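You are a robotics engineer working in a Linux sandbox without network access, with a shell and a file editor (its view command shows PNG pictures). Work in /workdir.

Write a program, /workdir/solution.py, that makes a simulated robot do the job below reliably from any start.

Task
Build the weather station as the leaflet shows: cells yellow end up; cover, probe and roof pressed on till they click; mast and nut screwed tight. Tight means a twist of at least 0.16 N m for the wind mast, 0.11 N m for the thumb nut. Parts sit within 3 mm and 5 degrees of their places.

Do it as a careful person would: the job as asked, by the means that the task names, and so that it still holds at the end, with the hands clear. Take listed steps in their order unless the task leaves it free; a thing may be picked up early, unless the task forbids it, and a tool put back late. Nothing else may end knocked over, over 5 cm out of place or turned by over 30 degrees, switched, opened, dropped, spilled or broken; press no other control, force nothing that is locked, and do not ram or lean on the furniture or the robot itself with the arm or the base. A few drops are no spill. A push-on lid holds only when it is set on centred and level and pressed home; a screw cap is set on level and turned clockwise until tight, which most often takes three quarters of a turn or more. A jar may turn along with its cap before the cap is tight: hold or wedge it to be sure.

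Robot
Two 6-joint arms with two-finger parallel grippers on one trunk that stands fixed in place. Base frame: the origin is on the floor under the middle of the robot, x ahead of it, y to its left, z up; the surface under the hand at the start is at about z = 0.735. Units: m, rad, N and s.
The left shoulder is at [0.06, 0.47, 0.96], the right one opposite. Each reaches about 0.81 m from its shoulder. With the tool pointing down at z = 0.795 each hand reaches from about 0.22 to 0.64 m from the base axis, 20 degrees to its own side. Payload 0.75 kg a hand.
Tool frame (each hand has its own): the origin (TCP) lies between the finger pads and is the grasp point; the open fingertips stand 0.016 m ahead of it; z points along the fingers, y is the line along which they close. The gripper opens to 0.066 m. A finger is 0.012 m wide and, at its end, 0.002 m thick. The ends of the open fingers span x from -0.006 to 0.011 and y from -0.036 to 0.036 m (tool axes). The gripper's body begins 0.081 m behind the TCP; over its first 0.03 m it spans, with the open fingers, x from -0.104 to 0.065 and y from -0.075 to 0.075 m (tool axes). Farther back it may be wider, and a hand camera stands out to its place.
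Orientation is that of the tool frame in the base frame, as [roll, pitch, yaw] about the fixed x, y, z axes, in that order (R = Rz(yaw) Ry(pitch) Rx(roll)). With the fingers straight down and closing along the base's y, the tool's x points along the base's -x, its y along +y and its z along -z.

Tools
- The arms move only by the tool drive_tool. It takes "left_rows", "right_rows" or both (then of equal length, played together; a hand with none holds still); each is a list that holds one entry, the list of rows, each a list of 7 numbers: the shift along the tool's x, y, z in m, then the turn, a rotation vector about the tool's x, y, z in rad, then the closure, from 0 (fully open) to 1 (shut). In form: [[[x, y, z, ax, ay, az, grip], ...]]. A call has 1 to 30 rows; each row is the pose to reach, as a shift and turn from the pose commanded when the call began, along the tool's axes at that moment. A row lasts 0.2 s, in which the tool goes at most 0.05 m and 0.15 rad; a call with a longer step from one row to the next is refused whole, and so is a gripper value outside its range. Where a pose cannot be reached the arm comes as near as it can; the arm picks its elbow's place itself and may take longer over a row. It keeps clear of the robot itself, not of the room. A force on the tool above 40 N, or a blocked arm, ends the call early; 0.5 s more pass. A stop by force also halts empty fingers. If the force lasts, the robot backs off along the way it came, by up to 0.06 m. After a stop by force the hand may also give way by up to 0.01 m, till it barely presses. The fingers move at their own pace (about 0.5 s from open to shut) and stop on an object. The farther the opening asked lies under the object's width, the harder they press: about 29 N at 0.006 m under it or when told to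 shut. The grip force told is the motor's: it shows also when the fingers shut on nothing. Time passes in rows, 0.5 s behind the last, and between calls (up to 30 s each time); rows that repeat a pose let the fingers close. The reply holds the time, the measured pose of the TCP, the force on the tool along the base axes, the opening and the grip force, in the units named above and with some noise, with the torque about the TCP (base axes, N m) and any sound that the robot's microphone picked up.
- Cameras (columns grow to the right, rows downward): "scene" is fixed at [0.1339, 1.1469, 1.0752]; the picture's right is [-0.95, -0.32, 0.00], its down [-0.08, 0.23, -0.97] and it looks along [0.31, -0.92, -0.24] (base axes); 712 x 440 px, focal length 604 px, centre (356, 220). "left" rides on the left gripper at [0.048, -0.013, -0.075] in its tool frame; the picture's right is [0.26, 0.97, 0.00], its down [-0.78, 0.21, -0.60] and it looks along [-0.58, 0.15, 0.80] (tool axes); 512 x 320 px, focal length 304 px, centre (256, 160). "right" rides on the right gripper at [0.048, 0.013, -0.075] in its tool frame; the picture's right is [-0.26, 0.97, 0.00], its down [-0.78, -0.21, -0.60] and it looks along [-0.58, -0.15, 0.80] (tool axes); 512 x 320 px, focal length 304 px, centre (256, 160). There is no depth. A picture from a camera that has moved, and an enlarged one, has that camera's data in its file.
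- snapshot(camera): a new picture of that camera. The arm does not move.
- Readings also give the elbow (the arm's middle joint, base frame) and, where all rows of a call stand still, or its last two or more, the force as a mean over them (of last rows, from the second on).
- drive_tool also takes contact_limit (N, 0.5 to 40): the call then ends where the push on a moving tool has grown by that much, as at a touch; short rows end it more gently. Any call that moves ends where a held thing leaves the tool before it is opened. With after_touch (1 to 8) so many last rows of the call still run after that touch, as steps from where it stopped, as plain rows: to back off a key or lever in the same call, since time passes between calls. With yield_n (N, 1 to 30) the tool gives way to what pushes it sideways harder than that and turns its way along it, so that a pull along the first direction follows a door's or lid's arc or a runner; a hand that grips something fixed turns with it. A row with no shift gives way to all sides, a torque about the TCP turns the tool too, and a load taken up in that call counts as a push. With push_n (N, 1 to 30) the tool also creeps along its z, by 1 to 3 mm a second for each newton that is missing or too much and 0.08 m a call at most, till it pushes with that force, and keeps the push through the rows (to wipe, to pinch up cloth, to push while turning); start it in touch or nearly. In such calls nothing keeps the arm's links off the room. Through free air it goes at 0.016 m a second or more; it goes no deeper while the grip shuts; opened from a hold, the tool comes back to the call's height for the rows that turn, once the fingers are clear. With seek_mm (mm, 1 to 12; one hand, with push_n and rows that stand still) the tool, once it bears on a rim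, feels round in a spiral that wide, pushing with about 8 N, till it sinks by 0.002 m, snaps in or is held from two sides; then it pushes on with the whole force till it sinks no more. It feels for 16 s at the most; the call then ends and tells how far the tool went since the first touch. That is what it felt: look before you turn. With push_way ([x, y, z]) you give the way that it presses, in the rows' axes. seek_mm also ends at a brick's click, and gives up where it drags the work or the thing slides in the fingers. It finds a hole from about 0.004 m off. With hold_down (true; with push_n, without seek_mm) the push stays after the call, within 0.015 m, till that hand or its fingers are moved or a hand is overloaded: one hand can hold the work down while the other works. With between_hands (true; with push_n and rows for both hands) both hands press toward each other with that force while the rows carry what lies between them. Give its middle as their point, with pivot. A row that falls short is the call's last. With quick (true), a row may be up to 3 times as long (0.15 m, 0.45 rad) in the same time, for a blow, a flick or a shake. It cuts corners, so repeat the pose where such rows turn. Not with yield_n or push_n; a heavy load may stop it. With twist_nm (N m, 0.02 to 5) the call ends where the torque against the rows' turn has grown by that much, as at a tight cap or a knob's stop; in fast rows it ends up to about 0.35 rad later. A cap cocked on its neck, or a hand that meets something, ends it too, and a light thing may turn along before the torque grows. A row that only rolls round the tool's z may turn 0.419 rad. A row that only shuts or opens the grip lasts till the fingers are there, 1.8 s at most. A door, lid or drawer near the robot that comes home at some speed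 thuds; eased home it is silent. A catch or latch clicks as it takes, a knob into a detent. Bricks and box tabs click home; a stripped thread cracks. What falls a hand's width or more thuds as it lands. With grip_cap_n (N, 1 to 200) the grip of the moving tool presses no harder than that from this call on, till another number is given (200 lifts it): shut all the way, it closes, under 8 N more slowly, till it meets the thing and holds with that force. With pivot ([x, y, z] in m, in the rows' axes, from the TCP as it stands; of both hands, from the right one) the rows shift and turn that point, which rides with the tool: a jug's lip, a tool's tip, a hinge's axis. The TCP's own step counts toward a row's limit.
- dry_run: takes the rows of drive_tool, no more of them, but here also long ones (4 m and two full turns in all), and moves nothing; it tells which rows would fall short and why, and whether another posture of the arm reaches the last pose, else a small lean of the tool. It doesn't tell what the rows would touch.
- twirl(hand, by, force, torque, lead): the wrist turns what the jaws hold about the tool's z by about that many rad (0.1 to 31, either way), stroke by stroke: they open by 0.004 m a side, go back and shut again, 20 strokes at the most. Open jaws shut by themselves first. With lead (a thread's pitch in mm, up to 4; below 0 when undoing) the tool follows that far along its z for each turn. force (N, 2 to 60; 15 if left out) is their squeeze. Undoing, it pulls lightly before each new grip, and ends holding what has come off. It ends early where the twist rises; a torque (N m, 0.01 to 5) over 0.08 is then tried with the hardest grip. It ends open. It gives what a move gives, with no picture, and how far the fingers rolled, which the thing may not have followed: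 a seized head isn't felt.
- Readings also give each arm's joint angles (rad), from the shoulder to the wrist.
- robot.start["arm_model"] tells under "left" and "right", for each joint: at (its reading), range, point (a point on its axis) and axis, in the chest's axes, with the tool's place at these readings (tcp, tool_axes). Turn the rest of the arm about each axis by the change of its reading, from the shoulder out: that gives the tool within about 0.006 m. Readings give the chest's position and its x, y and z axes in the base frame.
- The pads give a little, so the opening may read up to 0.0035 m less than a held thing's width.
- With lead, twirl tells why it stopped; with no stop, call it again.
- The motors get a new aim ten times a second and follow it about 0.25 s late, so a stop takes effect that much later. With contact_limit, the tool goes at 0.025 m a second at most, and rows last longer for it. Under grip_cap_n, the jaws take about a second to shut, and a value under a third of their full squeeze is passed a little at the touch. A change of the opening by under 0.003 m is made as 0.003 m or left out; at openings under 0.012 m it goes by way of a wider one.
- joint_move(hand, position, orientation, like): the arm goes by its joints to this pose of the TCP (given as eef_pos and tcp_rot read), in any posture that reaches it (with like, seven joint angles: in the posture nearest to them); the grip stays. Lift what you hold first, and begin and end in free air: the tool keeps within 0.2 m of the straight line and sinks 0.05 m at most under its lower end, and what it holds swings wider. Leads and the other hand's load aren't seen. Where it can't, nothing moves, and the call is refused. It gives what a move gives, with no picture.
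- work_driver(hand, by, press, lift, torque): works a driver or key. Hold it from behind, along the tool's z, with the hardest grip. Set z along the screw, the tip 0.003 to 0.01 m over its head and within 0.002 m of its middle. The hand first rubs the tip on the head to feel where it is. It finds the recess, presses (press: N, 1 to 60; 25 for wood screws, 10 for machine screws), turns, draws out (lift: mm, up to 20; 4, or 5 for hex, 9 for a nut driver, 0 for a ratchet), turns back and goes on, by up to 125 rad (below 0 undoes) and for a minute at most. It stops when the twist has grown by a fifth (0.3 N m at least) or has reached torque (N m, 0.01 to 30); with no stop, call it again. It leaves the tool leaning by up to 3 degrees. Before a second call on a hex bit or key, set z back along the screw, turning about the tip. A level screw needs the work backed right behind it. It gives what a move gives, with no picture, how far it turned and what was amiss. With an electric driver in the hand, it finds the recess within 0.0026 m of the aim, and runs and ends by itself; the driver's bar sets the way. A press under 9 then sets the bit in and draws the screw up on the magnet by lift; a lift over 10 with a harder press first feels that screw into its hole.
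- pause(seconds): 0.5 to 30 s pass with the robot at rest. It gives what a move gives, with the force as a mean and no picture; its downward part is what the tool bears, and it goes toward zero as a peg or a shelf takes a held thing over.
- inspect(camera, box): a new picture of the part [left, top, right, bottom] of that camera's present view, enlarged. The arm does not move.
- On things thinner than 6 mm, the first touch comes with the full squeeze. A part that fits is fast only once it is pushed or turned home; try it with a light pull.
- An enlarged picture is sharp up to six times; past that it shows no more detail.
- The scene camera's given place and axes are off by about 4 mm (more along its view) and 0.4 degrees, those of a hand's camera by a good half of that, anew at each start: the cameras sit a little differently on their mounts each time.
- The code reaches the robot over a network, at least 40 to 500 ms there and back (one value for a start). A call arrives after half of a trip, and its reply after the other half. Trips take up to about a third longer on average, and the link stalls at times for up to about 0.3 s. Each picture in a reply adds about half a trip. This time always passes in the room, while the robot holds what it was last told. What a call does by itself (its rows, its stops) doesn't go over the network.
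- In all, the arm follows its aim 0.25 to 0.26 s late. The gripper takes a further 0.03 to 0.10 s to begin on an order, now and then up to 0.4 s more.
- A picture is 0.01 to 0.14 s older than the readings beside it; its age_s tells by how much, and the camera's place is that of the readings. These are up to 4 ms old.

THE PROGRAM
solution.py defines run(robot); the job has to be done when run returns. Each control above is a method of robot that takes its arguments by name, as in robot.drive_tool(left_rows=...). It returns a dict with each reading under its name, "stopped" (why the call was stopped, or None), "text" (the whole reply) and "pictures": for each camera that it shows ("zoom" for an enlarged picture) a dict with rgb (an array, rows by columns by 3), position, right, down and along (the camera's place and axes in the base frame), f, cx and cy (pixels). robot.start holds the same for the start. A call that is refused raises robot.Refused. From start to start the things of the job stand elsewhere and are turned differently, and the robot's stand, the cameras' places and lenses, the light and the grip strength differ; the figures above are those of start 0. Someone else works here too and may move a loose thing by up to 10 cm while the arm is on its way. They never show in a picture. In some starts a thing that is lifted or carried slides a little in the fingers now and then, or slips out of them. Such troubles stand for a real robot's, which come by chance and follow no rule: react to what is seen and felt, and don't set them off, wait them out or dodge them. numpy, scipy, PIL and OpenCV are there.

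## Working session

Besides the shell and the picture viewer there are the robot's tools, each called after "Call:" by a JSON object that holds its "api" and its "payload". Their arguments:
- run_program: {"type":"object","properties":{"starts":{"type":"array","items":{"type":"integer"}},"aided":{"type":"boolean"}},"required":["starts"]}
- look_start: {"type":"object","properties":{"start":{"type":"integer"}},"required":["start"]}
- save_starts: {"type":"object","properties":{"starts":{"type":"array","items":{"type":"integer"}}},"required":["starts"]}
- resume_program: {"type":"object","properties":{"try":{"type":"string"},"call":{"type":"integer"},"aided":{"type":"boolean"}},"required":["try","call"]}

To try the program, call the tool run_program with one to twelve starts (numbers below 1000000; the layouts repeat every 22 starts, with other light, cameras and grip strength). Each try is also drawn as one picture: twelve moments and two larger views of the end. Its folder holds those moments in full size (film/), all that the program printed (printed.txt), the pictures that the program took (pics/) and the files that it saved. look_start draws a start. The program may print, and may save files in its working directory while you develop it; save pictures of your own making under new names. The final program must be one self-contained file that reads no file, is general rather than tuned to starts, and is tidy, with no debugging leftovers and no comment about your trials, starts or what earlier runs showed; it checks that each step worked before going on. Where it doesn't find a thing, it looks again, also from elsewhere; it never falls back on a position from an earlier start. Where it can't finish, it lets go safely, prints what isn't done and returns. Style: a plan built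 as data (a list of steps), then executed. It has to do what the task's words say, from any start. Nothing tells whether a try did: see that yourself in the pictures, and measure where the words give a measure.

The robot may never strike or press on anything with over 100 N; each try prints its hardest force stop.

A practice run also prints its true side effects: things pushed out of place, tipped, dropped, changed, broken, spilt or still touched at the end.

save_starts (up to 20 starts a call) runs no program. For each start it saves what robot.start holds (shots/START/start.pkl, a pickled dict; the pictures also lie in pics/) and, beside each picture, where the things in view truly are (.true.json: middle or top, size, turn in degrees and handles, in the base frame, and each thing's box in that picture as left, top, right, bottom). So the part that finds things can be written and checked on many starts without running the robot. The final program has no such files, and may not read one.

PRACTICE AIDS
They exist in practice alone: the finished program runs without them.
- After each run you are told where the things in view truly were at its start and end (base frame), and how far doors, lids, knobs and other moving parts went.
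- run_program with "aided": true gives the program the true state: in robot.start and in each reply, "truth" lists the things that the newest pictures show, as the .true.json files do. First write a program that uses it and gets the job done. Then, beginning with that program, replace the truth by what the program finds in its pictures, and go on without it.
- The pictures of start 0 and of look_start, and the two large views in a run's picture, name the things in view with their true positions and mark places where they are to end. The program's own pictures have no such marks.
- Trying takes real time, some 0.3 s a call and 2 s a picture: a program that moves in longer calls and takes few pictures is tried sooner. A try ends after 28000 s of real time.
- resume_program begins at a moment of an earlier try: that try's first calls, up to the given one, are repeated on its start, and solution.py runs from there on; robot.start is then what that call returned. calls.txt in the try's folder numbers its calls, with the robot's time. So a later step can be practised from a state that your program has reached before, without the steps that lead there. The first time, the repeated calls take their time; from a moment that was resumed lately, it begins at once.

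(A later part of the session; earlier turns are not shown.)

```bash
cd /workdir && ls && wc -l src/*.py && grep -n "TIP_GRIPS\|TIP_COST\|by_tips" -n src/*.py && sed -n 1,140p src/h_grasp.py
```

```text
dev
pics
runs
shots
solution.py
src
start0
t1.py
t2.py
   178 src/a_base.py
   175 src/b_shapes.py
   268 src/c_fit.py
   133 src/d_calib.py
   331 src/e_search.py
   279 src/f_arm.py
   103 src/g_room.py
   280 src/h_grasp.py
   228 src/i_bench.py
    48 src/j_plan.py
   593 src/k_build.py
  2616 total
src/h_grasp.py:29:TIP_GRIPS = {
src/h_grasp.py:77:def styles(spot, by_tips):
src/h_grasp.py:78:    ways = TIP_GRIPS[spot] if by_tips else [(0, *grip) for grip in GRIPS[spot] + LYING_GRIPS.get(spot, [])]
src/h_grasp.py:84:def grips(spot, by_tips):
src/h_grasp.py:87:             for number, style in enumerate(styles(spot, by_tips)) for azimuth in style.azimuths]
src/h_grasp.py:121:    than the part's usual ones, and `by_tips` its TIP_GRIPS.
src/h_grasp.py:124:    def __init__(self, thing, rooms, rise=LIFT, end=None, spins=False, spot=None, by_tips=False):
src/h_grasp.py:128:        self.styles, self.holds = styles(spot or thing.kind, by_tips), {}
src/h_grasp.py:129:        T, (local, numbers) = thing.T, grips(spot or thing.kind, by_tips)
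src/i_bench.py:77:    def pick_cost(self, thing, by_tips=False):
src/i_bench.py:78:        site = Site(thing, self.rooms(thing), by_tips=by_tips)
src/i_bench.py:210:    def stages(self, thing, rooms, *planned, rests=None, by_tips=False):
src/i_bench.py:227:                    sites.append(Site(thing.at(resting(thing.kind, R, place)), rooms, spins=True, by_tips=by_tips))
src/k_build.py:9:AWKWARD, CLEARING_COST, LAYING_COST, TIP_COST = 4.0, 1.5, 5.0, 20.0
src/k_build.py:14:Clearing = collections.namedtuple("Clearing", "cost blockers socket base by_tips")
src/k_build.py:249:        rooms, by_tips = {arm: self.room(arm, alone=True)}, bool(arm.engaged.style.short)
src/k_build.py:251:            sites = self.stages(arm.load, rooms, rests=rests, by_tips=by_tips)
src/k_build.py:302:            for by_tips in {False, thing.kind in TIP_GRIPS}:
src/k_build.py:303:                yield Clearing(fuss + sum(map(removal, blockers)) + TIP_COST * by_tips, blockers, socket, base, by_tips)
src/k_build.py:311:                cost = way.cost + bench.pick_cost(thing, way.by_tips)
src/k_build.py:327:    def put_aside(self, thing, *planned, by_tips=False):
src/k_build.py:330:        start = Site(thing, rooms, by_tips=by_tips)
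src/k_build.py:331:        ways = [cheapest_way(start, stage, []) for stage in self.stages(thing, rooms, *planned, by_tips=by_tips)]
src/k_build.py:348:                note("shut in", thing.kind, later, way.cost, [t.kind for t in way.blockers], way.socket, way.by_tips)
src/k_build.py:359:                self.put_aside(thing, by_tips=way.by_tips)


# ------------------------------------------------------------ choosing grasps

PAD = np.array([3.5, 0, 9]) * MM        # the point between the pads that is set on a part's axis
TIP_HEIGHT, BACK_OFF, LIFT, JAW_PLAY, REGRASP_COST = 2 * MM, 45 * MM, 30 * MM, 12 * MM, 3.0
WIDEST_SWEEP, LEAST_BEND, TOP_GAP = 125 * DEG, 0.66, 4
TILTS = (0, 10, 20, 28, 35, 40, 44, 48, 50, 52, 54, 57, 61, 66, 73, 80, 90, 100)
LYING_TILTS = range(-56, 57, 7)
# Where a part may be held: the jaws' span and the height of the fingers' lowest corner on it (mm),
# and, if it is not round there, the azimuth from which the hand comes.  With no span, shut fingers press on it.
GRIPS = {
    "cell": [(14, 36, None)], "cover": [(28, 35.5, 0), (46.6, 35.5, 90)], "probe": [(13.6, 56, None)],
    "louvre": [(52, 2, None)], "roof": [(52, 2, None)], "tube": [(34, 42, None)], "funnel": [(52, 21, None)],
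    "mast": [(18, 70, None)], "rotor": [(21.6, 20, None)], "ring": [(22, 2, None)],
    "vane": [(22, 14, None), (22, 17, None)], "nut": [(26, 2.5, None)], "mast collar": [(27.6, 13, None)],
    "temp socket": [(29.6, 28.5, None)], "rain socket": [(42.8, 31, None)],
} | {f"{kind} top": [(0, SHAPES[kind].height / MM + TOP_GAP, None)] for kind in ("cell", "cover", "probe", "roof")}
SOCKETS = {"temp socket": TEMP * MM, "rain socket": RAIN * MM}
# The same for lying parts, with heights from their axis; then the place along that axis,
# and whether the jaws close on the part's ends.
LYING_GRIPS = {
    "cell": [(14, -5, None, 24, False), (47.6, -5, None, 23.8, True)],
    "cover": [(46.6, 0, 90, 27, False), (28, 6, 0, 27, False), (54.2, 3, 90, 27.1, True), (54.2, 13, 0, 27.1, True)],
    "probe": [(13.6, -4.8, None, 36, False)], "tube": [(34, -7, None, 35, False)],
    "mast": [(18, -6, None, 60, False), (18, -6, None, 80, False)],
}
# For a part that is barely within reach: how far the pads stop short of its middle (mm), and the grip as above.
TIP_GRIPS = {
    "cell": [(6, 14, 41, None)], "louvre": [(7, 52, 2, None), (14, 50, 2, None), (18, 47, 2, None)],
    "cover": [(18, 46.6, 5, 90, 27, False), (18, 28, 14, 0, 27, False), (16, 54.2, 5, 90, 27.1, True),
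              (9, 54.2, 15, 0, 27.1, True)],
    "roof": [(7, 52, 4, None), (14, 50, 4, None), (18, 47, 4, None)], "tube": [(10, 34, 60, None)],
    "funnel": [(7, 52, 24, None), (14, 50, 24, None)], "rotor": [(8, 21.6, 22, None)], "ring": [(8, 22, 2, None)],
    "vane": [(8, 22, 17, None)], "nut": [(9, 26, 6, None)],
}


@dataclass(frozen=True)
class Style:
    """A way to hold a part, whatever its turn about its own axis; lengths in mm."""
    tilt: float
    roll: float
    short: float
    span: float
    low: float
    azimuth: float
    along: float = None
    endwise: bool = False

    @property
    def opening(self):
        return min(self.span * MM + JAW_PLAY, FULL_OPENING) if self.span else 0.0

    @property
    def fuss(self):
        return 0.3 * bool(self.roll) + self.endwise + 0.01 * self.short ** 2

    def grip(self):
        """The hand's pose in the part's frame, at azimuth zero."""
        height = self.low + 5.3 * abs(math.sin(self.tilt)) + 6 * abs(math.cos(self.tilt))
        pads = np.array([-math.copysign(self.short, self.tilt), 0, height]) * MM
        grip = pose(pads, pointing(0, self.tilt, self.roll)) @ pose(-PAD)
        if self.along is None:
            return grip
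        return pose((0, 0, self.along * MM), rot_y(90 * DEG) @ rot_z(90 * DEG * self.endwise)) @ grip

    @property
    def azimuths(self):
        if self.azimuth is None:
            return np.arange(0, 1 if self.endwise else 360, 7.5) * DEG
        return self.azimuth * DEG + np.array([0, math.pi])


@functools.cache
def styles(spot, by_tips):
    ways = TIP_GRIPS[spot] if by_tips else [(0, *grip) for grip in GRIPS[spot] + LYING_GRIPS.get(spot, [])]
    return [Style(tilt * DEG, roll, *way) for way in ways
            for tilt in (TILTS if len(way) == 4 else LYING_TILTS) for roll in (0, math.pi)]


@functools.cache
def grips(spot, by_tips):
    """All poses of the hand in a part's frame, and the number of each one's style."""
    found = [(pose((SOCKETS.get(spot, 0), 0, 0), rot_z(azimuth)) @ style.grip, number)
             for number, style in enumerate(styles(spot, by_tips)) for azimuth in style.azimuths]
    return tuple(np.array(column) for column in zip(*found))


@dataclass
class Hold:
    """A hand's pose in a part's frame, and the shift along its own axes by which it gets clear of the part."""
    cost: float
    arm: Arm = None
    style: Style = None
    grip: np.ndarray = None
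    away: np.ndarray = None


def strain(q):
    """A cost that grows toward the joints' limits and the singular postures."""
    room = np.maximum(np.minimum(q - JOINT_LOW, JOINT_HIGH - q), 0)
    return np.exp(-room / [0.1, 0.1, 0.17, 0.1, 0.13, 0.1]) @ [1.5, 1.5, 4, 1.5, 3, 1.5]


def ground_lift(hands, openings, mat):
    """How far each of these poses has to be raised to keep the fingertips off the ground."""
    tips = np.vstack([piece.points for piece in hand_shape(0).solids[:2]])
    outward = np.repeat([[0, 0.5, 0], [0, -0.5, 0]], len(tips) // 2, 0)
    tips = np.concatenate([tips + outward * (openings - less)[:, None, None] for less in (0, JAW_PLAY)], 1)
    heights = heights_over_ground(tips @ hands[:, :3, :3].transpose(0, 2, 1) + hands[:, None, :3, 3], mat)
    return np.maximum(TIP_HEIGHT - heights.min(1), 0)


class Site:
    """A pose at which a part is taken or set down, with the best hold there for each arm and style.

    `rise` is the way straight up from there, and `end` a pose to which the part is turned before it is let go.
    With `spins`, the part may come to stand there turned any way about its axis.  `spot` names other GRIPS
    than the part's usual ones, and `by_tips` its TIP_GRIPS.
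    """

    def __init__(self, thing, rooms, rise=LIFT, end=None, spins=False, spot=None, by_tips=False):
        self.thing, self.rooms, self.rise, self.spins = thing, rooms, rise, spins
        self.end = thing.T if end is None else end
        self.sweep = round(norm(difference(thing.T, self.end)[3:]), 3)
        self.styles, self.holds = styles(spot or thing.kind, by_tips), {}
        T, (local, numbers) = thing.T, grips(spot or thing.kind, by_tips)
        hands = (T if thing.kind in ("cover", "base") else T @ pose(rotation=rot_z(heading(T[2, :2])))) @ local
        level = (np.abs(hands[:, 2, 1]) < 0.3) & (hands[:, 2, 2] < -0.25)
        self.hands, self.numbers = hands[level], numbers[level]
        self.costs = np.full((len(rooms), len(self.styles)), math.inf)      # too low, until checked
        for row, arm in zip(self.costs, rooms):
            costs, numbers, *_ = self.options(arm, self.hands, self.numbers)
            np.minimum.at(row, numbers, costs)

    def swept(self, hands, share=1.0):
        return between(self.thing.T, self.end, share) @ inv(self.thing.T) @ hands
```

```bash
cd /workdir && sed -n 140,280p src/h_grasp.py && cat src/i_bench.py && cat src/j_plan.py
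```

```text
    def options(self, arm, hands, numbers):
        """The holds within the arm's range: costs, style numbers, poses, ways out and the joint angles passed."""
        near = arm.in_range(arm.joints(hands))
        hands, numbers = hands[near], numbers[near]
        opening, fuss, low = np.array([(s.opening, s.fuss, s.low) for s in self.styles])[numbers].T
        fuss += 0.3 * np.maximum(low - self.styles[0].low, 0)       # a shallow grip is less sure
        lift = ground_lift(hands, opening, self.rooms[arm].mat)
        hands = shifted(hands, lift[:, None] * UP)
        last, found = self.swept(hands), []
        poses = [hands, shifted(hands, UP * self.rise), shifted(hands, UP * self.rise / 2)]
        poses += [self.swept(hands, 0.5), last] if self.sweep else []
        slant = 2 * (hands[:, 2, 2] + 1) + (hands[:, 2, 1] / 0.2) ** 2 + fuss
        for back, up, extra in ((BACK_OFF, 0, 0), (0, LIFT, 0.3), (1.7 * BACK_OFF, 0, 0.4)):
            away = up * UP - back * last[:, :3, 2]
            paths = arm.joints(np.stack(poses + [shifted(last, away / 2), shifted(last, away)], 1))
            good = arm.in_range(paths).all(1) & (np.ptp(paths, axis=1).max(1) < 1 + 2 * self.sweep) & (lift < 5 * MM)
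            dip = (paths[:, 2, 1] - paths[:, 1, 1]) / self.rise
            idle = np.clip(1 - 4 * dip, 0, 3)       # a shoulder at rest sticks
            costs = slant + extra + idle + (strain(paths[:, 0]) + strain(paths).max(1)) / 2
            away = np.einsum("ni,nij->nj", away, last[:, :3, :3])
            found.append([column[good] for column in (costs, numbers, hands, away, paths)])
        return [np.concatenate(column) for column in zip(*found)]

    def fits(self, hand, style, away):
        """Whether the fingers can get to the part and close on it without meeting the rest of it."""
        tests = [(1, 0.0, 4 * MM)]
        if not (self.spins and self.thing.kind in ("rotor", "vane")):
            tests += [(0, (style.span + 4) * MM, 0.2 * MM)]
            tests += [(share, style.opening, 2 * MM) for share in (0, 0.3, 0.6)]
        return all(hand_shape(round(width / MM)).distance(
            apply(inv(hand @ pose(share * away)) @ self.thing.T, self.thing.shape.skin)).min() > margin
            for share, width, margin in tests)

    def best(self, arm, style, hands):
        """The cheapest hold, among these poses of the hand, that is within reach and clear."""
        room, best = self.rooms[arm], Hold(math.inf)
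        options = zip(*self.options(arm, hands, np.full(len(hands), self.styles.index(style))))
        for cost, _, hand, away, path in sorted(options, key=lambda option: option[0]):
            spare = 10 * MM if cost < best.cost else 0
            for q in path:
                spare = room.spare(q, style.opening, spare, low=True) if spare > 0 else 0
            cost += 2.5 * (1 - spare / (10 * MM)) ** 2
            if spare > 0 and cost < best.cost and self.fits(hand, style, away) \
                    and room.spare(path[-1], 0, 3 * MM) >= 3 * MM:
                best = Hold(cost, arm, style, inv(self.thing.T) @ hand, away)
        return best

    def check(self, key):
        """Works out one entry of the costs in full; tells whether that was still to do."""
        if key in self.holds:
            return False
        side, number = divmod(key, len(self.styles))
        self.holds[key] = self.best(list(self.rooms)[side], self.styles[number], self.hands[self.numbers == number])
        self.costs.flat[key] = self.holds[key].cost
        return True


def cheapest_way(start, goal, stages):
    """The cheapest way to carry a part to its goal, if need be by way of stages: its cost and its legs.

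    A leg is the hold that takes the part, and the site that it goes to.
    """
    sites = [start, goal] + stages
    while True:
        costs = np.array([site.costs.ravel() for site in sites])
        rests = [np.where(np.arange(len(sites)) == 1, 0, math.inf)]
        for _ in range(3):
            via = (costs + (costs + rests[-1][:, None]).min(0)).min(1) + REGRASP_COST
            rests.append(np.r_[math.inf, 0, via[2:]])
        here, legs, total = 0, [], (costs[0] + costs + rests[-1][:, None]).min()
        while here != 1 and total < math.inf:
            following, key = divmod(int(np.argmin(costs[here] + costs + rests.pop()[:, None])), costs.shape[1])
            legs.append((sites[here], sites[following], key))
            here = following
        ends = [(site, key) for *pair, key in legs for site in pair]
        if not any(site.check(key) for site, key in ends[:1] + ends[::-1]):
            return total, [(a.holds[key], b) for a, b, key in legs]


def first_leg(start, goal, stages):
    cost, legs = cheapest_way(start, goal, [])
    if cost > REGRASP_COST + 2:
        cost, legs = cheapest_way(start, goal, stages())
    if not legs:
        raise Trouble(f"no hand can bring the {start.thing.kind} to its place")
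    return legs[0]


def best_hold(site):
    _, legs = cheapest_way(site, site, [])
    if not legs:
        raise Trouble(f"no hand can get at the {site.thing.kind}")
    return legs[0][0]


def best_site(arm, sites):
    """The hold and the site at which an arm can best set down what it holds."""
    arm.centre_load()
    turns = [pose(rotation=rot_z(turn * DEG)) for turn in range(0, 360, 180 if arm.load.kind == "cover" else 5)]
    holds = [(site.best(arm, arm.engaged.style, site.thing.T @ turns @ inv(arm.grip)), site) for site in sites]
    return min(holds, key=lambda pair: pair[0].cost, default=(Hold(math.inf), None))


def widest_sweep(site, roomy=True):
    """The hold from which a hand can go farthest round a standing part, and the two ends of that way.

    If there is no way with room to spare, it takes a narrow one.
    """
    gap, most_strain = (2 * MM, 1.6) if roomy else (0.1 * MM, 3.0)
    step, axis, ways = 3 * DEG, site.thing.T[:3, 3], []

    def longest(free):
        labels, count = ndimage.label(free)
        return max((np.flatnonzero(labels == k + 1) for k in range(count)), key=len, default=np.zeros(0, int))

    def worth(style, run):
        return min(len(run) * step, WIDEST_SWEEP) - 0.5 * style.tilt - 0.2 * bool(style.roll)

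    for arm, style in itertools.product(site.rooms, site.styles):
        azimuths = heading(axis - arm.shoulder) + np.arange(-30, 31) * step
        hands = np.array([pose(axis, rot_z(azimuth)) for azimuth in azimuths]) @ style.grip
        qs = arm.joints(hands)
        free = arm.in_range(qs) & (strain(qs) < most_strain) & (qs[:, 2] > LEAST_BEND)
        free &= np.abs(np.gradient(qs, axis=0)).max(1) < 3 * step
        if style.along is None and style.tilt < 70 * DEG:
            ways.append((worth(style, longest(free)), arm, style, hands, qs, free))
    best = -math.inf, None
    for bound, arm, style, hands, qs, free in sorted(ways, key=lambda way: -way[0]):
        if bound > best[0]:
            run = longest([ok and site.rooms[arm].spare(q, style.opening, gap) >= gap for ok, q in zip(free, qs)])
            if len(run) > 3 and worth(style, run) > best[0]:
                for k in run[len(run) // 2], run[-2], run[1]:
                    hold = site.best(arm, style, hands[k:k + 1])
                    if hold.arm:
                        back, forth = np.clip((run[[-1, 0]] - k) * step, -WIDEST_SWEEP, WIDEST_SWEEP)
                        best = worth(style, run), (hold, back, forth)
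                        break
    if best[1] is None and not roomy:
        raise Trouble(f"no hand can turn the {site.thing.kind}")
    return best[1] or widest_sweep(site, roomy=False)


# --------------------------------------------------------- knowing the bench

# Poses of a hand for the survey: x, y to its own side, z, azimuth, tilt, roll.
SURVEY = [(.25, .48, 1.05, 15, -18, 0), (.34, .42, 1.07, 60, -8, 0), (.37, .52, 1.07, 0, 0, 0),
          (.50, .44, 1.05, 65, 0, 0), (.50, .52, 1.05, 0, 5, 0), (.55, .58, 1.02, 0, 0, 85),
          (.55, .42, 1.03, 0, 15, 45), (.44, .36, 1.07, -30, 15, 0), (.38, .46, 1.03, -90, 0, 0),
          (.25, .30, 1.05, 10, -20, 0), (.25, .06, 1.04, 0, -16, 0), (.36, .20, 1.08, 0, 0, -45),
          (.48, .22, 1.05, -25, 10, 0), (.54, .24, 1.01, -60, 25, -30), (.50, .12, 1.03, -10, 28, 0),
          (.44, .10, 1.08, 20, 20, 30), (.36, .06, 1.05, 0, 0, 0), (.42, .00, 1.02, -45, 25, -45),
          (.40, .22, 1.00, -80, 20, -50), (.50, .34, 1.00, 0, 0, 100)]
PARKED, JITTER = (.25, .45, 1.08, 0, 0, 0), np.array([0.03, 0.03, 0.005, 15, 4, 15])
# The turns that these may take on the mast, so that only their hubs are sure to stay as they were seen.
SPINS = {"rotor": range(0, 120, 12), "vane": range(0, 360, 12)}
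HUBS = {kind: Shape(*SHAPES[kind].pieces[:2]) for kind in SPINS}
# Neighbourhoods in which a part may be set down to be taken anew, and how: tip about x and y, number of yaws.
STAGING = [(0.36, 0.0), (0.40, 0.20), (0.40, -0.20), (0.42, 0.42), (0.42, -0.42)]
STAGE_RESTS = {kind: [(0, 0, 1)] for kind in RESTS} | {
    "cell": [(0, 0, 1), (0, 90, 12)], "cover": [(0, 0, 9), (90, 0, 12), (0, 90, 12)], "probe": [(0, 90, 12)],
    "tube": [(0, 0, 1), (0, 90, 12)], "funnel": [(0, 0, 1), (0, 59, 12)], "mast": [(0, 94, 12)],
    "nut": [(0, 0, 1), (0, 90, 12)]}


def posture(arm, x, y, z, azimuth, tilt, roll):
    R = pointing(arm.side * azimuth * DEG, tilt * DEG, arm.side * roll * DEG)
    return arm.joints(pose((x, arm.side * y, z), R))


class Subject:
    """A ball that a camera is to show, and the points in it that count: those of a part, and any others."""

    def __init__(self, thing, middle, radius, *others):
        skin = thing.shape.skin
        self.middle, self.radius = middle, radius
        self.points = np.vstack([apply(thing.T, skin[::max(1, len(skin) // 40)]), *others])
        self.box = Thing("box", pose(middle), Shape(block("black", *[(-radius / MM, radius / MM)] * 3)))
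        self.bad_backgrounds = SHAPES["leaflet"].solids if thing.shape.solids[0].colour == "white" else []

    def lost(self, eye, scene):
        """The share of the points that are hidden from here, or do not stand out."""
        seen = np.ones(len(self.points), bool)
        for piece, T in in_line(np.array(eye), self.box, scene):
            origin, local = apply(inv(T), eye), apply(inv(T), self.points)
            beyond = math.inf if piece in self.bad_backgrounds else 0.98
            seen &= (piece.entry(origin, local - origin) >= beyond) | (piece.distance(local) < MM)
        return 1 - seen.mean()


class Bench:
    """The two arms, and what is known of the things before them."""

    def __init__(self, robot):
        self.arms = [Arm(robot, name) for name in HANDS]
        self.arms[0].other, self.arms[1].other = self.arms[::-1]
        self.chance, self.surveyed = np.random.default_rng(0), False
        self.mat = self.base = None
        self.fixtures, self.loose, self.built = [], [], []

    def things(self, *without):
        return [thing for thing in [self.base] + self.fixtures + self.built + self.loose if thing not in without]

    def scene(self, viewer):
        """All that may show in a picture of this arm's camera, but for its own fingers."""
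        return self.things() + viewer.other.body()

    def room(self, arm, *without, alone=False):
        things = self.things(arm.load, *without)
        things += [Thing(thing.kind, thing.T @ pose(rotation=rot_z(turn * DEG))) for thing in things
                   if thing in self.built for turn in SPINS.get(thing.kind, ())[::2]]
        return Room(arm, self.mat, things, None if alone else arm.other)

    def rooms(self, thing):
        """For each arm, what it has to keep clear of when it handles this part."""
        return {arm: self.room(arm, thing, alone=True) for arm in self.arms}

    def pick_cost(self, thing, by_tips=False):
        site = Site(thing, self.rooms(thing), by_tips=by_tips)
        return cheapest_way(site, site, [])[0] / 2

    def imagined(self, **changes):
        """A copy of the bench with some of its things changed."""
        bench = copy.copy(self)
        vars(bench).update(changes)
        return bench

    # Moving about

    def try_going(self, arm, q):
        """Takes an arm round all that is known to these joint angles; tells whether there was a way."""
        path = self.room(arm).route(q, self.chance) if self.base else [q]
        if path:
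            arm.follow([via for via in path for _ in range(2)], 0.7 if arm.load else 1.0)
        return bool(path)

    def go(self, arm, q):
        if not (self.try_going(arm, q) or self.park(arm.other) and self.try_going(arm, q)):
            raise Trouble(f"the {arm.name} arm finds no free way")

    def park(self, arm):
        """Takes an empty hand out of the way; tells whether it is there."""
        q = posture(arm, *PARKED)
        parked = not arm.load and (np.abs(arm.q - q).max() < 0.1 or self.try_going(arm, q))
        if parked and arm.drift > MOST_DRIFT:
            arm.rebase()
        return parked

    # Looking

    def survey(self):
        """Each hand in turn takes pictures of its half of the table, from other places each time."""
        views = []
        for arm in self.arms:
            self.park(arm.other)
            self.park(arm)
            arm.open_to(FULL_OPENING)
            for place in np.array(SURVEY):
                q = posture(arm, *place + self.chance.uniform(-1, 1, 6) * JITTER * self.surveyed)
                if self.try_going(arm, q if arm.in_range(q) else posture(arm, *place)):
                    views.append(arm.look())
        self.surveyed = True
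        return views

    def get_bearings(self, views):
        """Calibrates the arms, so that the mat comes out level and at its known height."""
        for arm in self.arms:
            own = [view for view in views if view.arm is arm]
            seat_camera(arm, own)
            arm.gain[:] = balance(own)
            for view in own:
                arm.finish(view)
        tracks = find_tracks(views)
        calibrate(self.arms, views, tracks)
        mat = find_mat(views)
        levelling = turned(np.eye(4), swing(mat.T[:3, 2], UP), mat.T[:3, 3])
        calibrate(self.arms, views, tracks, shifted(levelling, UP * (TABLE_HEIGHT + MAT_THICKNESS - mat.T[2, 3])))

    def find_station(self, views):
        """Finds the mat and the base."""
        mat = find_mat(views)
        base = find_base(views, mat, [thing.at(inv(self.base.T) @ thing.T) for thing in self.built])
        self.mat, self.base = mat, self.base or base
        self.fixtures = [Thing(kind, mat.T) for kind in HOLDERS] + [find_leaflet(views, mat)]
        self.move_station(base.T)

    def move_station(self, T):
        """Notes the base's new pose; what has been built goes with it."""
        motion = T @ inv(self.base.T)
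        for thing in [self.base] + self.built:
            thing.T = motion @ thing.T

    def take_stock(self, wanted):
        """Finds the loose parts, given as a count by kind; if any is missing, it looks a second time."""
        views = self.survey()
        if self.base is None:
            self.get_bearings(views)
        self.find_station(views)
        self.loose = search(wanted, views, self.mat, self.things(*self.loose)) if wanted else []
        missing = wanted - collections.Counter(thing.kind for thing in self.loose)
        if missing:
            self.loose += search(missing, views + self.survey(), self.mat, self.things())
        note("stock", len(self.loose), dict(missing), [(t.kind, round(t.rating, 2)) for t in self.loose if t.rating < 0.5])

    def viewpoints(self, arm, subject, elevation, side):
        """Joint angles from which the camera sees a subject, the best first.

        The best are near and at about this elevation; if a level direction is given, they look along or against it.
        """
        lost, queue = functools.cache(functools.partial(subject.lost, scene=self.scene(arm))), []
        distances = np.repeat(0.165 + subject.radius + np.array([0, 0.05, 0.11, 0.18, 0.26]), 3)
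        rolls, rises = itertools.cycle((0, -0.6, 0.6)), np.array([14, 22, 31, 41, 52, 64, 80]) * DEG
        mounts = np.array([pose((0, 0, -distance), rot_z(roll)) for distance, roll in zip(distances, rolls)])
        for azimuth, rise in itertools.product(np.arange(0, 360, 12) * DEG, rises):
            axes = rot_z(azimuth) @ rot_y(math.pi / 2 + rise) @ rot_z(-math.pi / 2)
            cameras = pose(subject.middle, axes) @ mounts
            qs = arm.joints(cameras @ inv(arm.true_mount))
            costs = 4 * distances + 0.4 * strain(qs) + 0.12 * np.abs(qs - arm.q).max(1) + 4 * (rise - elevation) ** 2
            costs += self.chance.normal(0, 0.08) - (0 if side is None else 4 * min(abs(side @ axes[:, 2]), 0.8))
            queue += [(costs[k], tuple(cameras[k, :3, 3]), tuple(qs[k])) for k in np.flatnonzero(arm.in_range(qs))]
        heapq.heapify(queue)
        while queue:
            cost, eye, q = heapq.heappop(queue)
            if eye:
                heapq.heappush(queue, (cost + 5 * lost(eye), (), q))
            else:
                yield np.array(q)

    def go_to_see(self, arm, subject, elevation, side=None):
        """Takes the camera to the best free viewpoint; returns the level direction across its line of sight."""
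        if arm.width < FULL_OPENING - 4 * MM:
            arm.open_to(FULL_OPENING)
        room = self.room(arm)
        free = (q for q in self.viewpoints(arm, subject, elevation, side)
                if room.spare(q, FULL_OPENING, 20 * MM) >= 20 * MM)
        for q in itertools.islice(free, 4):
            if self.try_going(arm, q):
                return unit(np.cross(subject.middle - (arm.hand @ arm.true_mount)[:3, 3], UP))
        raise Trouble(f"the {arm.name} camera finds no place to look from")

    def views_of(self, arm, subject, elevation, side=None):
        """Two enlarged pictures of a subject, from different sides."""
        views = []
        for _ in range(2):
            side = self.go_to_see(arm, subject, elevation, side)
            views.append(arm.look(subject.middle, subject.radius))
        return views

    # Places to set things down

    def stages(self, thing, rooms, *planned, rests=None, by_tips=False):
        """Sites on free ground at which this part would rest, clear of the planned things too."""
        others = [t for t in self.things(thing) + list(planned) if t.kind != "leaflet"]
        tree = cKDTree(np.vstack([apply(t.T, t.shape.skin)[:, :2] for t in others]))
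        grid = np.array(list(itertools.product(np.arange(0.30, 0.56, 0.01), np.arange(-0.55, 0.56, 0.01))))
        local = apply(inv(self.mat.T), np.c_[grid, np.zeros(len(grid))])
        inside = (self.mat.shape.points[:, :2].max(0) - np.abs(local[:, :2])).min(1)
        free = tree.query(grid)[0] - thing.shape.radius
        usable = (free > 12 * MM) & (np.abs(inside) > min(thing.shape.radius, 45 * MM) + 10 * MM)
        sites = []
        for zone in STAGING:
            worth = np.where(usable, np.minimum(free, 0.07) - 0.25 * np.linalg.norm(grid - zone, axis=1), -1)
            k = np.argmax(worth)
            place = np.r_[grid[k], self.mat.T[2, 3] - (MAT_THICKNESS if inside[k] < 0 else 0)]
            for about_x, about_y, steps in (rests or STAGE_RESTS[thing.kind]) if usable[k] else ():
                for yaw in np.arange(steps) * 2 * math.pi / steps:
                    R = rot_z(yaw) @ rot_y(about_y * DEG) @ rot_x(about_x * DEG)
                    sites.append(Site(thing.at(resting(thing.kind, R, place)), rooms, spins=True, by_tips=by_tips))
        return sites


# ------------------------------------------------------------------ the plan

@dataclass(frozen=True)
class Step:
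    """A part goes on or into its host, down a guide of `travel` mm to `place` (mm, in the host's frame).

    The fingers that hold it push with up to `force`.  A part that `clicks` is pressed until it does,
    and drawn upright if it `may_lean` after that.
    A screw gets a `first_turn` from the hand that brings it.  Its `twists` tell where it is held after that,
    the twist in N m up to which it is turned there, and the most turns.
    """
    part: str
    host: str
    place: tuple
    travel: float
    force: float = 9.0
    clicks: bool = False
    may_lean: bool = False
    first_turn: float = 0.0
    twists: tuple = ()

    @property
    def pressable(self):
        return f"{self.part} top" in GRIPS


PLAN = [
    Step("cell", "base", (HOLDER - CELL_STEP, 0, 26.5), 33.5, force=14),
    Step("cell", "base", (HOLDER + CELL_STEP, 0, 26.5), 33.5, force=14),
    Step("cover", "base", (HOLDER, 0, 27.1), 49, force=20, clicks=True),
    Step("probe", "base", (TEMP, 0, 27.5), 10, force=20, clicks=True, may_lean=True),
    Step("louvre", "probe", (0, 0, 10), 62),
    Step("louvre", "probe", (0, 0, 23), 49),
    Step("louvre", "probe", (0, 0, 36), 36),
    Step("louvre", "probe", (0, 0, 49), 23),
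    Step("roof", "probe", (0, 0, 62.5), 9.5, force=20, clicks=True, may_lean=True),
    Step("tube", "base", (RAIN, 0, 26), 17.5),
    Step("funnel", "tube", (0, 0, 60), 10),
    Step("mast", "base", (WIND, 0, 27.5), 10, first_turn=20 * DEG,
         twists=(("mast", 0.12, 5.5), ("mast collar", 0.18, 1.5))),
    Step("rotor", "mast", (0, 0, 99), 71),
    Step("ring", "mast", (0, 0, 129), 41),
    Step("vane", "mast", (0, 0, 137.3), 32.7),
    Step("nut", "mast", (0, 0, 162), 12, first_turn=45 * DEG, twists=(("nut", 0.14, 9),)),
]
HOSTS = {step.part: step.host for step in PLAN}
```

```bash
cd /workdir && sed -n 1,300p src/k_build.py
```

```text
# ------------------------------------------------------------------ building

HOVER, TIPPED, PERCHED = 12 * MM, 8 * DEG, 20 * DEG
TOP_PUSH, SEATED, CENTRED, SQUARE, ROUNDS = 32.0, 2.3 * MM, 3 * MM, 4.5 * DEG, 12
STRAY, SHORT_STROKE, FIRM_TURN = 3.5 * MM, 50 * DEG, 70 * DEG
PROBE_FOOT, PROBE_REACH, PLUMB = np.array([TEMP, 0, 32.5]) * MM, 60 * MM, 1.5 * MM
AWKWARD, CLEARING_COST, LAYING_COST, TIP_COST = 4.0, 1.5, 5.0, 20.0
NEIGHBOURHOOD, SWINGS, LAID_DOWN = 0.13, (-22, -16, -12, -8, 8, 12, 16, 22), ("probe", "mast")

# A way to get at a part: what is put aside first, the socket by which the base is swung, the base after that,
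# and whether only the fingertips then reach the part.
Clearing = collections.namedtuple("Clearing", "cost blockers socket base by_tips")


def credit(thing, support, views, scene):
    """How well the pictures bear out a fitted part, from 0 to 1."""
    share, count = support
    return share * min(count / 12, 1) * colouring(thing, views, scene, unseen=1.0)


def slips(T, hand):
    """A held part's pose, and those to which it may have slid or tipped between the pads."""
    across = hand[:3, 1]
    return [T] + [shifted(T, slip * MM * way) for slip in (-7, 7) for way in (UP, np.cross(UP, across))] \
        + [turned(T, tip * DEG * across, apply(hand, PAD)) for tip in (-7, 7, -16, 16, -28, 28)]


def best_fit(thing, guesses, spread, views, scene):
    """Fits a part from one guess after another, the likeliest first, and keeps the best; returns its credit."""
    trials = []
    for number, T in enumerate(guesses):
        thing.T = T
        support = fit({thing: belief(thing, *spread)}, views, scene, (7, 5, 3, 2, 1.2, 0.8), 0.8 * MM)[thing]
        trials.append((credit(thing, support, views, scene) * (0.93 if number else 1), number, thing.T))
    worth, _, thing.T = max(trials)
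    note("  trials", np.array([t[0] for t in trials]))
    return worth


class Builder(Bench):
    """Takes the parts, puts them in their places and checks them there."""

    def __init__(self, robot):
        super().__init__(robot)
        self.mishaps = Trouble, robot.Refused, np.linalg.LinAlgError
        self.placed, self.fast = None, False    # this step's part once it is on, and whether it has clicked or is tight
        self.passes = 0                         # how often it has been twisted or drawn upright
        self.upset, self.stale = False, True    # whether the hands have to be freed, and the parts to be found anew
        self.swings = []                        # the sockets by which the base is swung aside, and its poses before
        self.clearings_left = 5

    def host(self, step):
        return next(thing for thing in [self.base] + self.built if thing.kind == step.host)

    def seat(self, step, height=0.0, turn=0.0):
        """A level pose over the step's place, along the axis of its host."""
        place = apply(self.host(step).T, np.array(step.place) * MM + height * UP)
        return pose(place, self.base.T[:3, :3] @ rot_z(turn))

    def offset(self, step, thing):
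        """Where a part's foot is, seen from its seat."""
        return apply(inv(self.seat(step)), thing.T[:3, 3])

    def squared(self, step, thing, height):
        """The pose nearest to a part's own in which it stands straight, so far over its seat."""
        axes = self.seat(step)[:3, :3]
        turn = heading(axes.T @ rot(swing(thing.T[:3, 2], axes[:, 2])) @ thing.T[:3, 0])
        return self.seat(step, height, math.pi * round(turn / math.pi) if thing.kind == "cover" else turn)

    # Measuring

    def close_views(self, subject, elevation, side=None):
        """Two pictures by the nearer hand's camera, and all that may show in them."""
        arm = min(self.arms, key=lambda arm: norm(subject.middle - arm.shoulder))
        self.park(arm.other)
        if arm.drift > MOST_DRIFT:
            self.park(arm)
        return self.views_of(arm, subject, elevation, side), self.scene(arm)

    def examine(self, thing):
        """Fits a loose part to new close pictures, from several guesses, as an inner edge may pass for its contour."""
        side = thing.T[:3, 2] if thing.kind in ("cover", "tube") and lean(thing.T) > 0.5 else None
        views, scene = self.close_views(Subject(thing, thing.middle, thing.shape.radius + 12 * MM), 38 * DEG, side)
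        before, trials = thing.T, []
        for number, shift in enumerate([0 * UP, 0 * UP, *circle(3 * MM, 0, 4)]):
            thing.T = shifted(before, shift)
            fit({thing: resting_belief(thing, self.mat, 4 * MM)}, views, scene, (6, 4) * (not number) + (2.5, 1.5), MM)
            support = fit({thing: grounded_belief(thing, self.mat)}, views, scene, (2.5, 1.5, 0.8, 0.5), 0.7 * MM)
            trials.append((credit(thing, support[thing], views, scene), number, thing.T))
        worth, _, thing.T = max(trials)
        note("examine", thing.kind, np.array([t[0] for t in trials]), d6(before, thing.T), mm(thing.middle), lean(thing.T) / DEG)
        keep("look_" + thing.kind, views, [thing], scene)
        if worth < 0.25:
            raise Trouble(f"the {thing.kind} is not where it was")
        if back_to_front(thing, views):
            note("turned over")
            turn_over(thing)

    def track(self, step, views, scene):
        """Follows the base, which may slide, and lays the pictures true on the step's host."""
        base, host = self.base, self.host(step)
        prior = belief(base, (1.5 * MM, 1.5 * MM, FIXED), (FIXED, FIXED, 0.006))
        before, v0 = self.base.T.copy(), [v.T for v in views]  # dev
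        share, _ = fit({base: prior}, views, scene, (3, 2, 1.2), 2.5 * MM, self.riders(base), 10 * MM)[base]
        fit({host: belief(host)}, views, scene, (3, 2, 1.2), 2 * MM, self.riders(host), 7 * MM)
        note("  track", share, "base", d6(before, self.base.T), "slips", *[mm((inv(a) @ v.T)[:2, 3]) for a, v in zip(v0, views)])
        if share < 0.35:
            keep("lost", views, [self.base, host], scene)
            raise Trouble("the station is not where it was")

    def riders(self, host):
        return [thing for thing in self.built if thing is not self.placed and host.kind in ("base", HOSTS[thing.kind])]

    def find_held(self, step, arm, elevation):
        """Fits the part that is held over its seat to pictures of both cameras; tells whether it shows there."""
        thing, host, watcher = arm.load, self.host(step), arm.other
        entry, top = self.seat(step, step.travel * MM)[:3, 3], apply(thing.T, [0, 0, min(thing.shape.height, 0.08)])
        radius = max(norm(top - entry) / 2 + 16 * MM, min(thing.shape.radius, 0.05) + 8 * MM)
        subject = Subject(thing, (entry + top) / 2 - UP * 8 * MM, radius, entry + circle(12 * MM, 0, 16))
        views = self.views_of(watcher, subject, elevation) + [arm.look()]
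        scene, before = self.scene(watcher), thing.T
        self.track(step, views, scene)
        best_fit(thing, slips(before, arm.hand), (3 * MM, (0.05, 0.15, 0.05), arm.hand[:3, :3]), views, scene)
        beliefs = {host: belief(host), thing: belief(thing, MM, 0.02)}
        support = fit(beliefs, views, scene, (2, 1.2, 0.8, 0.5), MM, self.riders(host))
        note("measure", support[thing], credit(thing, support[thing], views, scene), support[host], "in hand", d6(inv(arm.hand) @ before, inv(arm.hand) @ thing.T))
        keep("hover_" + thing.kind, views, [thing, host], scene)
        return credit(thing, support[thing], views, scene) > 0.2

    def measure_load(self, step, arm):
        """Notes how the held part sits in the hand."""
        for elevation in (20, 36):
            if self.find_held(step, arm, elevation * DEG):
                return arm.hold(arm.load)
            arm.load.T = arm.hand @ arm.grip
        raise Trouble(f"the {step.part} does not show in the fingers as it should")

    def find_placed(self, step, elevation):
        """Fits the part that has been put on to new pictures; tells whether it shows on its seat."""
        thing, host, span = self.placed, self.host(step), step.travel * MM + self.placed.shape.height
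        ball = self.seat(step, span / 2 - 6 * MM)[:3, 3], max(span / 2, thing.shape.radius, 20 * MM) + 18 * MM
        expected = np.clip(self.offset(step, thing)[2], 0, step.travel * MM)
        thing.T = self.squared(step, thing, expected)
        views, scene = self.close_views(Subject(thing, *ball), elevation)
        self.track(step, views, scene)
        guesses = [pose((0, 0, height)) for height in np.r_[expected, np.arange(0, step.travel + 6, 6) * MM]]
        guesses += [pose(rotation=rot_z(turn * DEG)) for turn in SPINS.get(thing.kind, ())[1:]]
        guesses += [pose((0, 0, (step.travel - 2) * MM), rot(tip)) for tip in circle(PERCHED, 0, 8)]
        spread = (1.5 * MM, 1.5 * MM, 3 * MM), (0.05, 0.05, 0.2)
        worth = best_fit(thing, self.squared(step, thing, 0.0) @ guesses, spread, views, scene)
        beliefs = {host: belief(host), thing: belief(thing, *spread)}
        fit(beliefs, views, scene, (2.5, 1.5, 0.8, 0.5), 1.5 * MM, self.riders(host))
        note("check", thing.kind, worth, mm(self.offset(step, thing)), lean(thing.T) / DEG)
        keep("done_" + thing.kind, views, [thing, host], scene)
        if back_to_front(thing, views):
            note("turned over")
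            turn_over(thing)
        return worth > 0.32 and self.offset(step, thing)[2] > -2 * SEATED

    def check(self, step):
        """Returns how high the part that has been put on stands over its seat, or None if it has to be put on anew.

        What seems amiss is looked at again from higher up.
        """
        thing, askew = self.placed, None
        for elevation in (24, 38, 52):
            if self.find_placed(step, elevation * DEG):
                askew, offset = thing.T, self.offset(step, thing)
                if lean(thing.T) > math.pi / 2:
                    break
                stuck = offset[2] >= SEATED and not (step.pressable or step.twists)
                amiss = max(lean(thing.T) / SQUARE, norm(offset[:2]) / CENTRED)
                if not stuck and amiss < (2 if self.fast or step.twists else 1):
                    if not (step.clicks and self.fast):     # what has clicked keeps its slant
                        thing.T = self.squared(step, thing, offset[2] if offset[2] > SEATED else 0.0)
                    return offset[2]
        if self.fast:
            thing.T = self.squared(step, thing, 0.0)
        elif askew is None:
            self.built.remove(thing)
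            self.placed = None
        else:
            thing.T = askew
            return None
        raise Trouble(f"the {thing.kind} does not show in its place")

    # Carrying

    def reach(self, thing, hold):
        """Brings the open fingers round a part, or the shut ones over it; returns the hand's pose there."""
        arm = hold.arm
        self.park(arm.other)
        arm.open_to(hold.style.opening)
        self.go(arm, arm.joints(thing.T @ hold.grip @ pose(hold.away)))
        if hold.style.span:
            views, scene = [arm.look()], self.scene(arm)
            before = thing.T.copy()  # dev
            support = fit({thing: belief(thing, 0.8 * MM, 0.005)}, views, scene, (3.5, 2, 1.2, 0.8), 0.3 * MM)[thing]
            note("pre", support, credit(thing, support, views, scene), d6(before, thing.T))
            keep("pre_" + thing.kind, views, [thing], scene)
            if thing is not self.placed and credit(thing, support, views, scene) < 0.07:
                raise Trouble(f"the {thing.kind} is not where it was")
        arm.engaged = hold
        if not arm.settle(thing.T @ hold.grip, PAD, np.array([1.3, 1.3, 1.2]) * MM):
            raise Trouble(f"the fingers cannot get at the {thing.kind}")
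        return thing.T @ hold.grip

    def shut_on(self, thing, arm):
        arm.open_to(0)
        if not arm.grips:
            note("width", mm(arm.width))
            raise Trouble(f"the fingers did not get the {thing.kind}")

    def pick(self, thing, hold, rise):
        arm = hold.arm
        self.reach(thing, hold)
        if thing is self.placed:
            self.loose.append(self.built.pop())
            self.placed = None
        self.shut_on(thing, arm)
        note("shut", mm(arm.width), hold.style.span, d6(arm.hand, thing.T @ hold.grip))
        arm.hold(thing)
        arm.slide(shifted(arm.hand, UP * rise))

    def carry(self, arm, sites):
        """Takes the held part over the site that suits its hand best; returns the hand's pose at that site."""
        hold, site = best_site(arm, sites)
        if hold.arm is None:
            raise Trouble(f"the {arm.load.kind} cannot be set down as it is held")
        hand, arm.engaged = site.thing.T @ hold.grip, hold
        self.park(arm.other)
        self.go(arm, arm.joints(shifted(hand, UP * site.rise)))
        return hand

    def set_down(self, arm, sites):
        hand = self.carry(arm, sites)
        hand = shifted(hand, -UP * heights_over_ground(apply(hand @ arm.grip, arm.load.shape.points), self.mat).min())
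        if arm.settle(shifted(hand, 5 * MM * UP), PAD, 3 * MM):
            for _, push in itertools.islice(arm.descent(PAD, apply(hand, PAD)[2]), 12):
                if push > 2 or arm.hand[2, 3] < hand[2, 3] - 2 * MM:
                    break
        note("down", d6(arm.hand, hand))
        arm.let_go()

    def unload(self, arm):
        """Sets the held part down on free ground, as little aslant as its seat in the fingers allows."""
        rooms, by_tips = {arm: self.room(arm, alone=True)}, bool(arm.engaged.style.short)
        for rests in [None] + [[(0, tip, 12)] for tip in (15, 30, 50, 70, 90)]:
            sites = self.stages(arm.load, rooms, rests=rests, by_tips=by_tips)
            if best_site(arm, sites)[0].arm:
                break
        self.set_down(arm, sites)

    def fetch(self, step):
        """Takes the step's part, if need be anew by way of a stage; returns the arm that holds it, and its goal."""
        candidates = [self.placed] if self.placed else [thing for thing in self.loose if thing.kind == step.part]
        thing = min(candidates, key=lambda thing: max(self.pick_cost(thing), AWKWARD) + norm(self.offset(step, thing)))
        top = step.travel * MM + HOVER
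        for _ in range(4):
            if not self.placed:
                self.examine(thing)
            sunk = top - apply(inv(self.seat(step)) @ thing.T, thing.shape.points)[:, 2].min()
            rooms, rise = self.rooms(thing), max(sunk, HOVER) if self.placed else LIFT
            goal = Site(thing.at(self.seat(step)), rooms, top, self.seat(step, 0, -step.first_turn), spins=True)
            hold, site = first_leg(Site(thing, rooms, rise), goal, lambda: self.stages(thing, rooms))
            note("hold", hold.arm.name, hold.style.tilt / DEG, hold.style, hold.cost, "direct" if site is goal else site.thing.T[:3, 3])
            self.pick(thing, hold, rise)
            if site is goal:
                return hold.arm, goal
            self.set_down(hold.arm, [site])
        raise Trouble(f"no hand gets a useful hold on the {step.part}")

    # Making room

    def foreseen(self, kind):
        """The bench as it will be when the last part of a kind has its turn."""
        steps = PLAN[:max(number for number, step in enumerate(PLAN) if step.part == kind)]
        bench = self.imagined(base=self.base.at(self.swings[0][1] if self.swings else self.base.T), built=[],
                              loose=[t for t in self.loose if all(t.kind != step.part for step in steps)])
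        for step in steps:
            bench.built.append(Thing(step.part, bench.seat(step)))
        return bench

    def base_swings(self):
        """The base as it is, and swung toward the robot: the trouble of each, the socket to take, and the base."""
        yield 0.0, None, self.base
        for socket, angle in itertools.product(SOCKETS, SWINGS if self.clearings_left else ()):
            far_end = apply(self.base.T, [-1.35 * SOCKETS[socket], 0, 0])
            base = self.base.at(turned(self.base.T, angle * DEG * UP, far_end))
            if base.T[0, 3] < self.base.T[0, 3]:
                yield CLEARING_COST + (angle / 20) ** 4, socket, base

    def clearings(self, thing):
        """The ways that may let a hand get at a part, each with its cost up to the pick."""
        others = [t for t in self.loose if t is not thing and self.clearings_left]
        neighbours = [t for t in others if norm(t.middle - thing.middle) < NEIGHBOURHOOD + t.shape.radius]
        removal = functools.cache(lambda t: CLEARING_COST + self.pick_cost(t) + LAYING_COST * (t.kind in LAID_DOWN))
        for (fuss, socket, base), neighbour in itertools.product(self.base_swings(), [None] + neighbours):
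```

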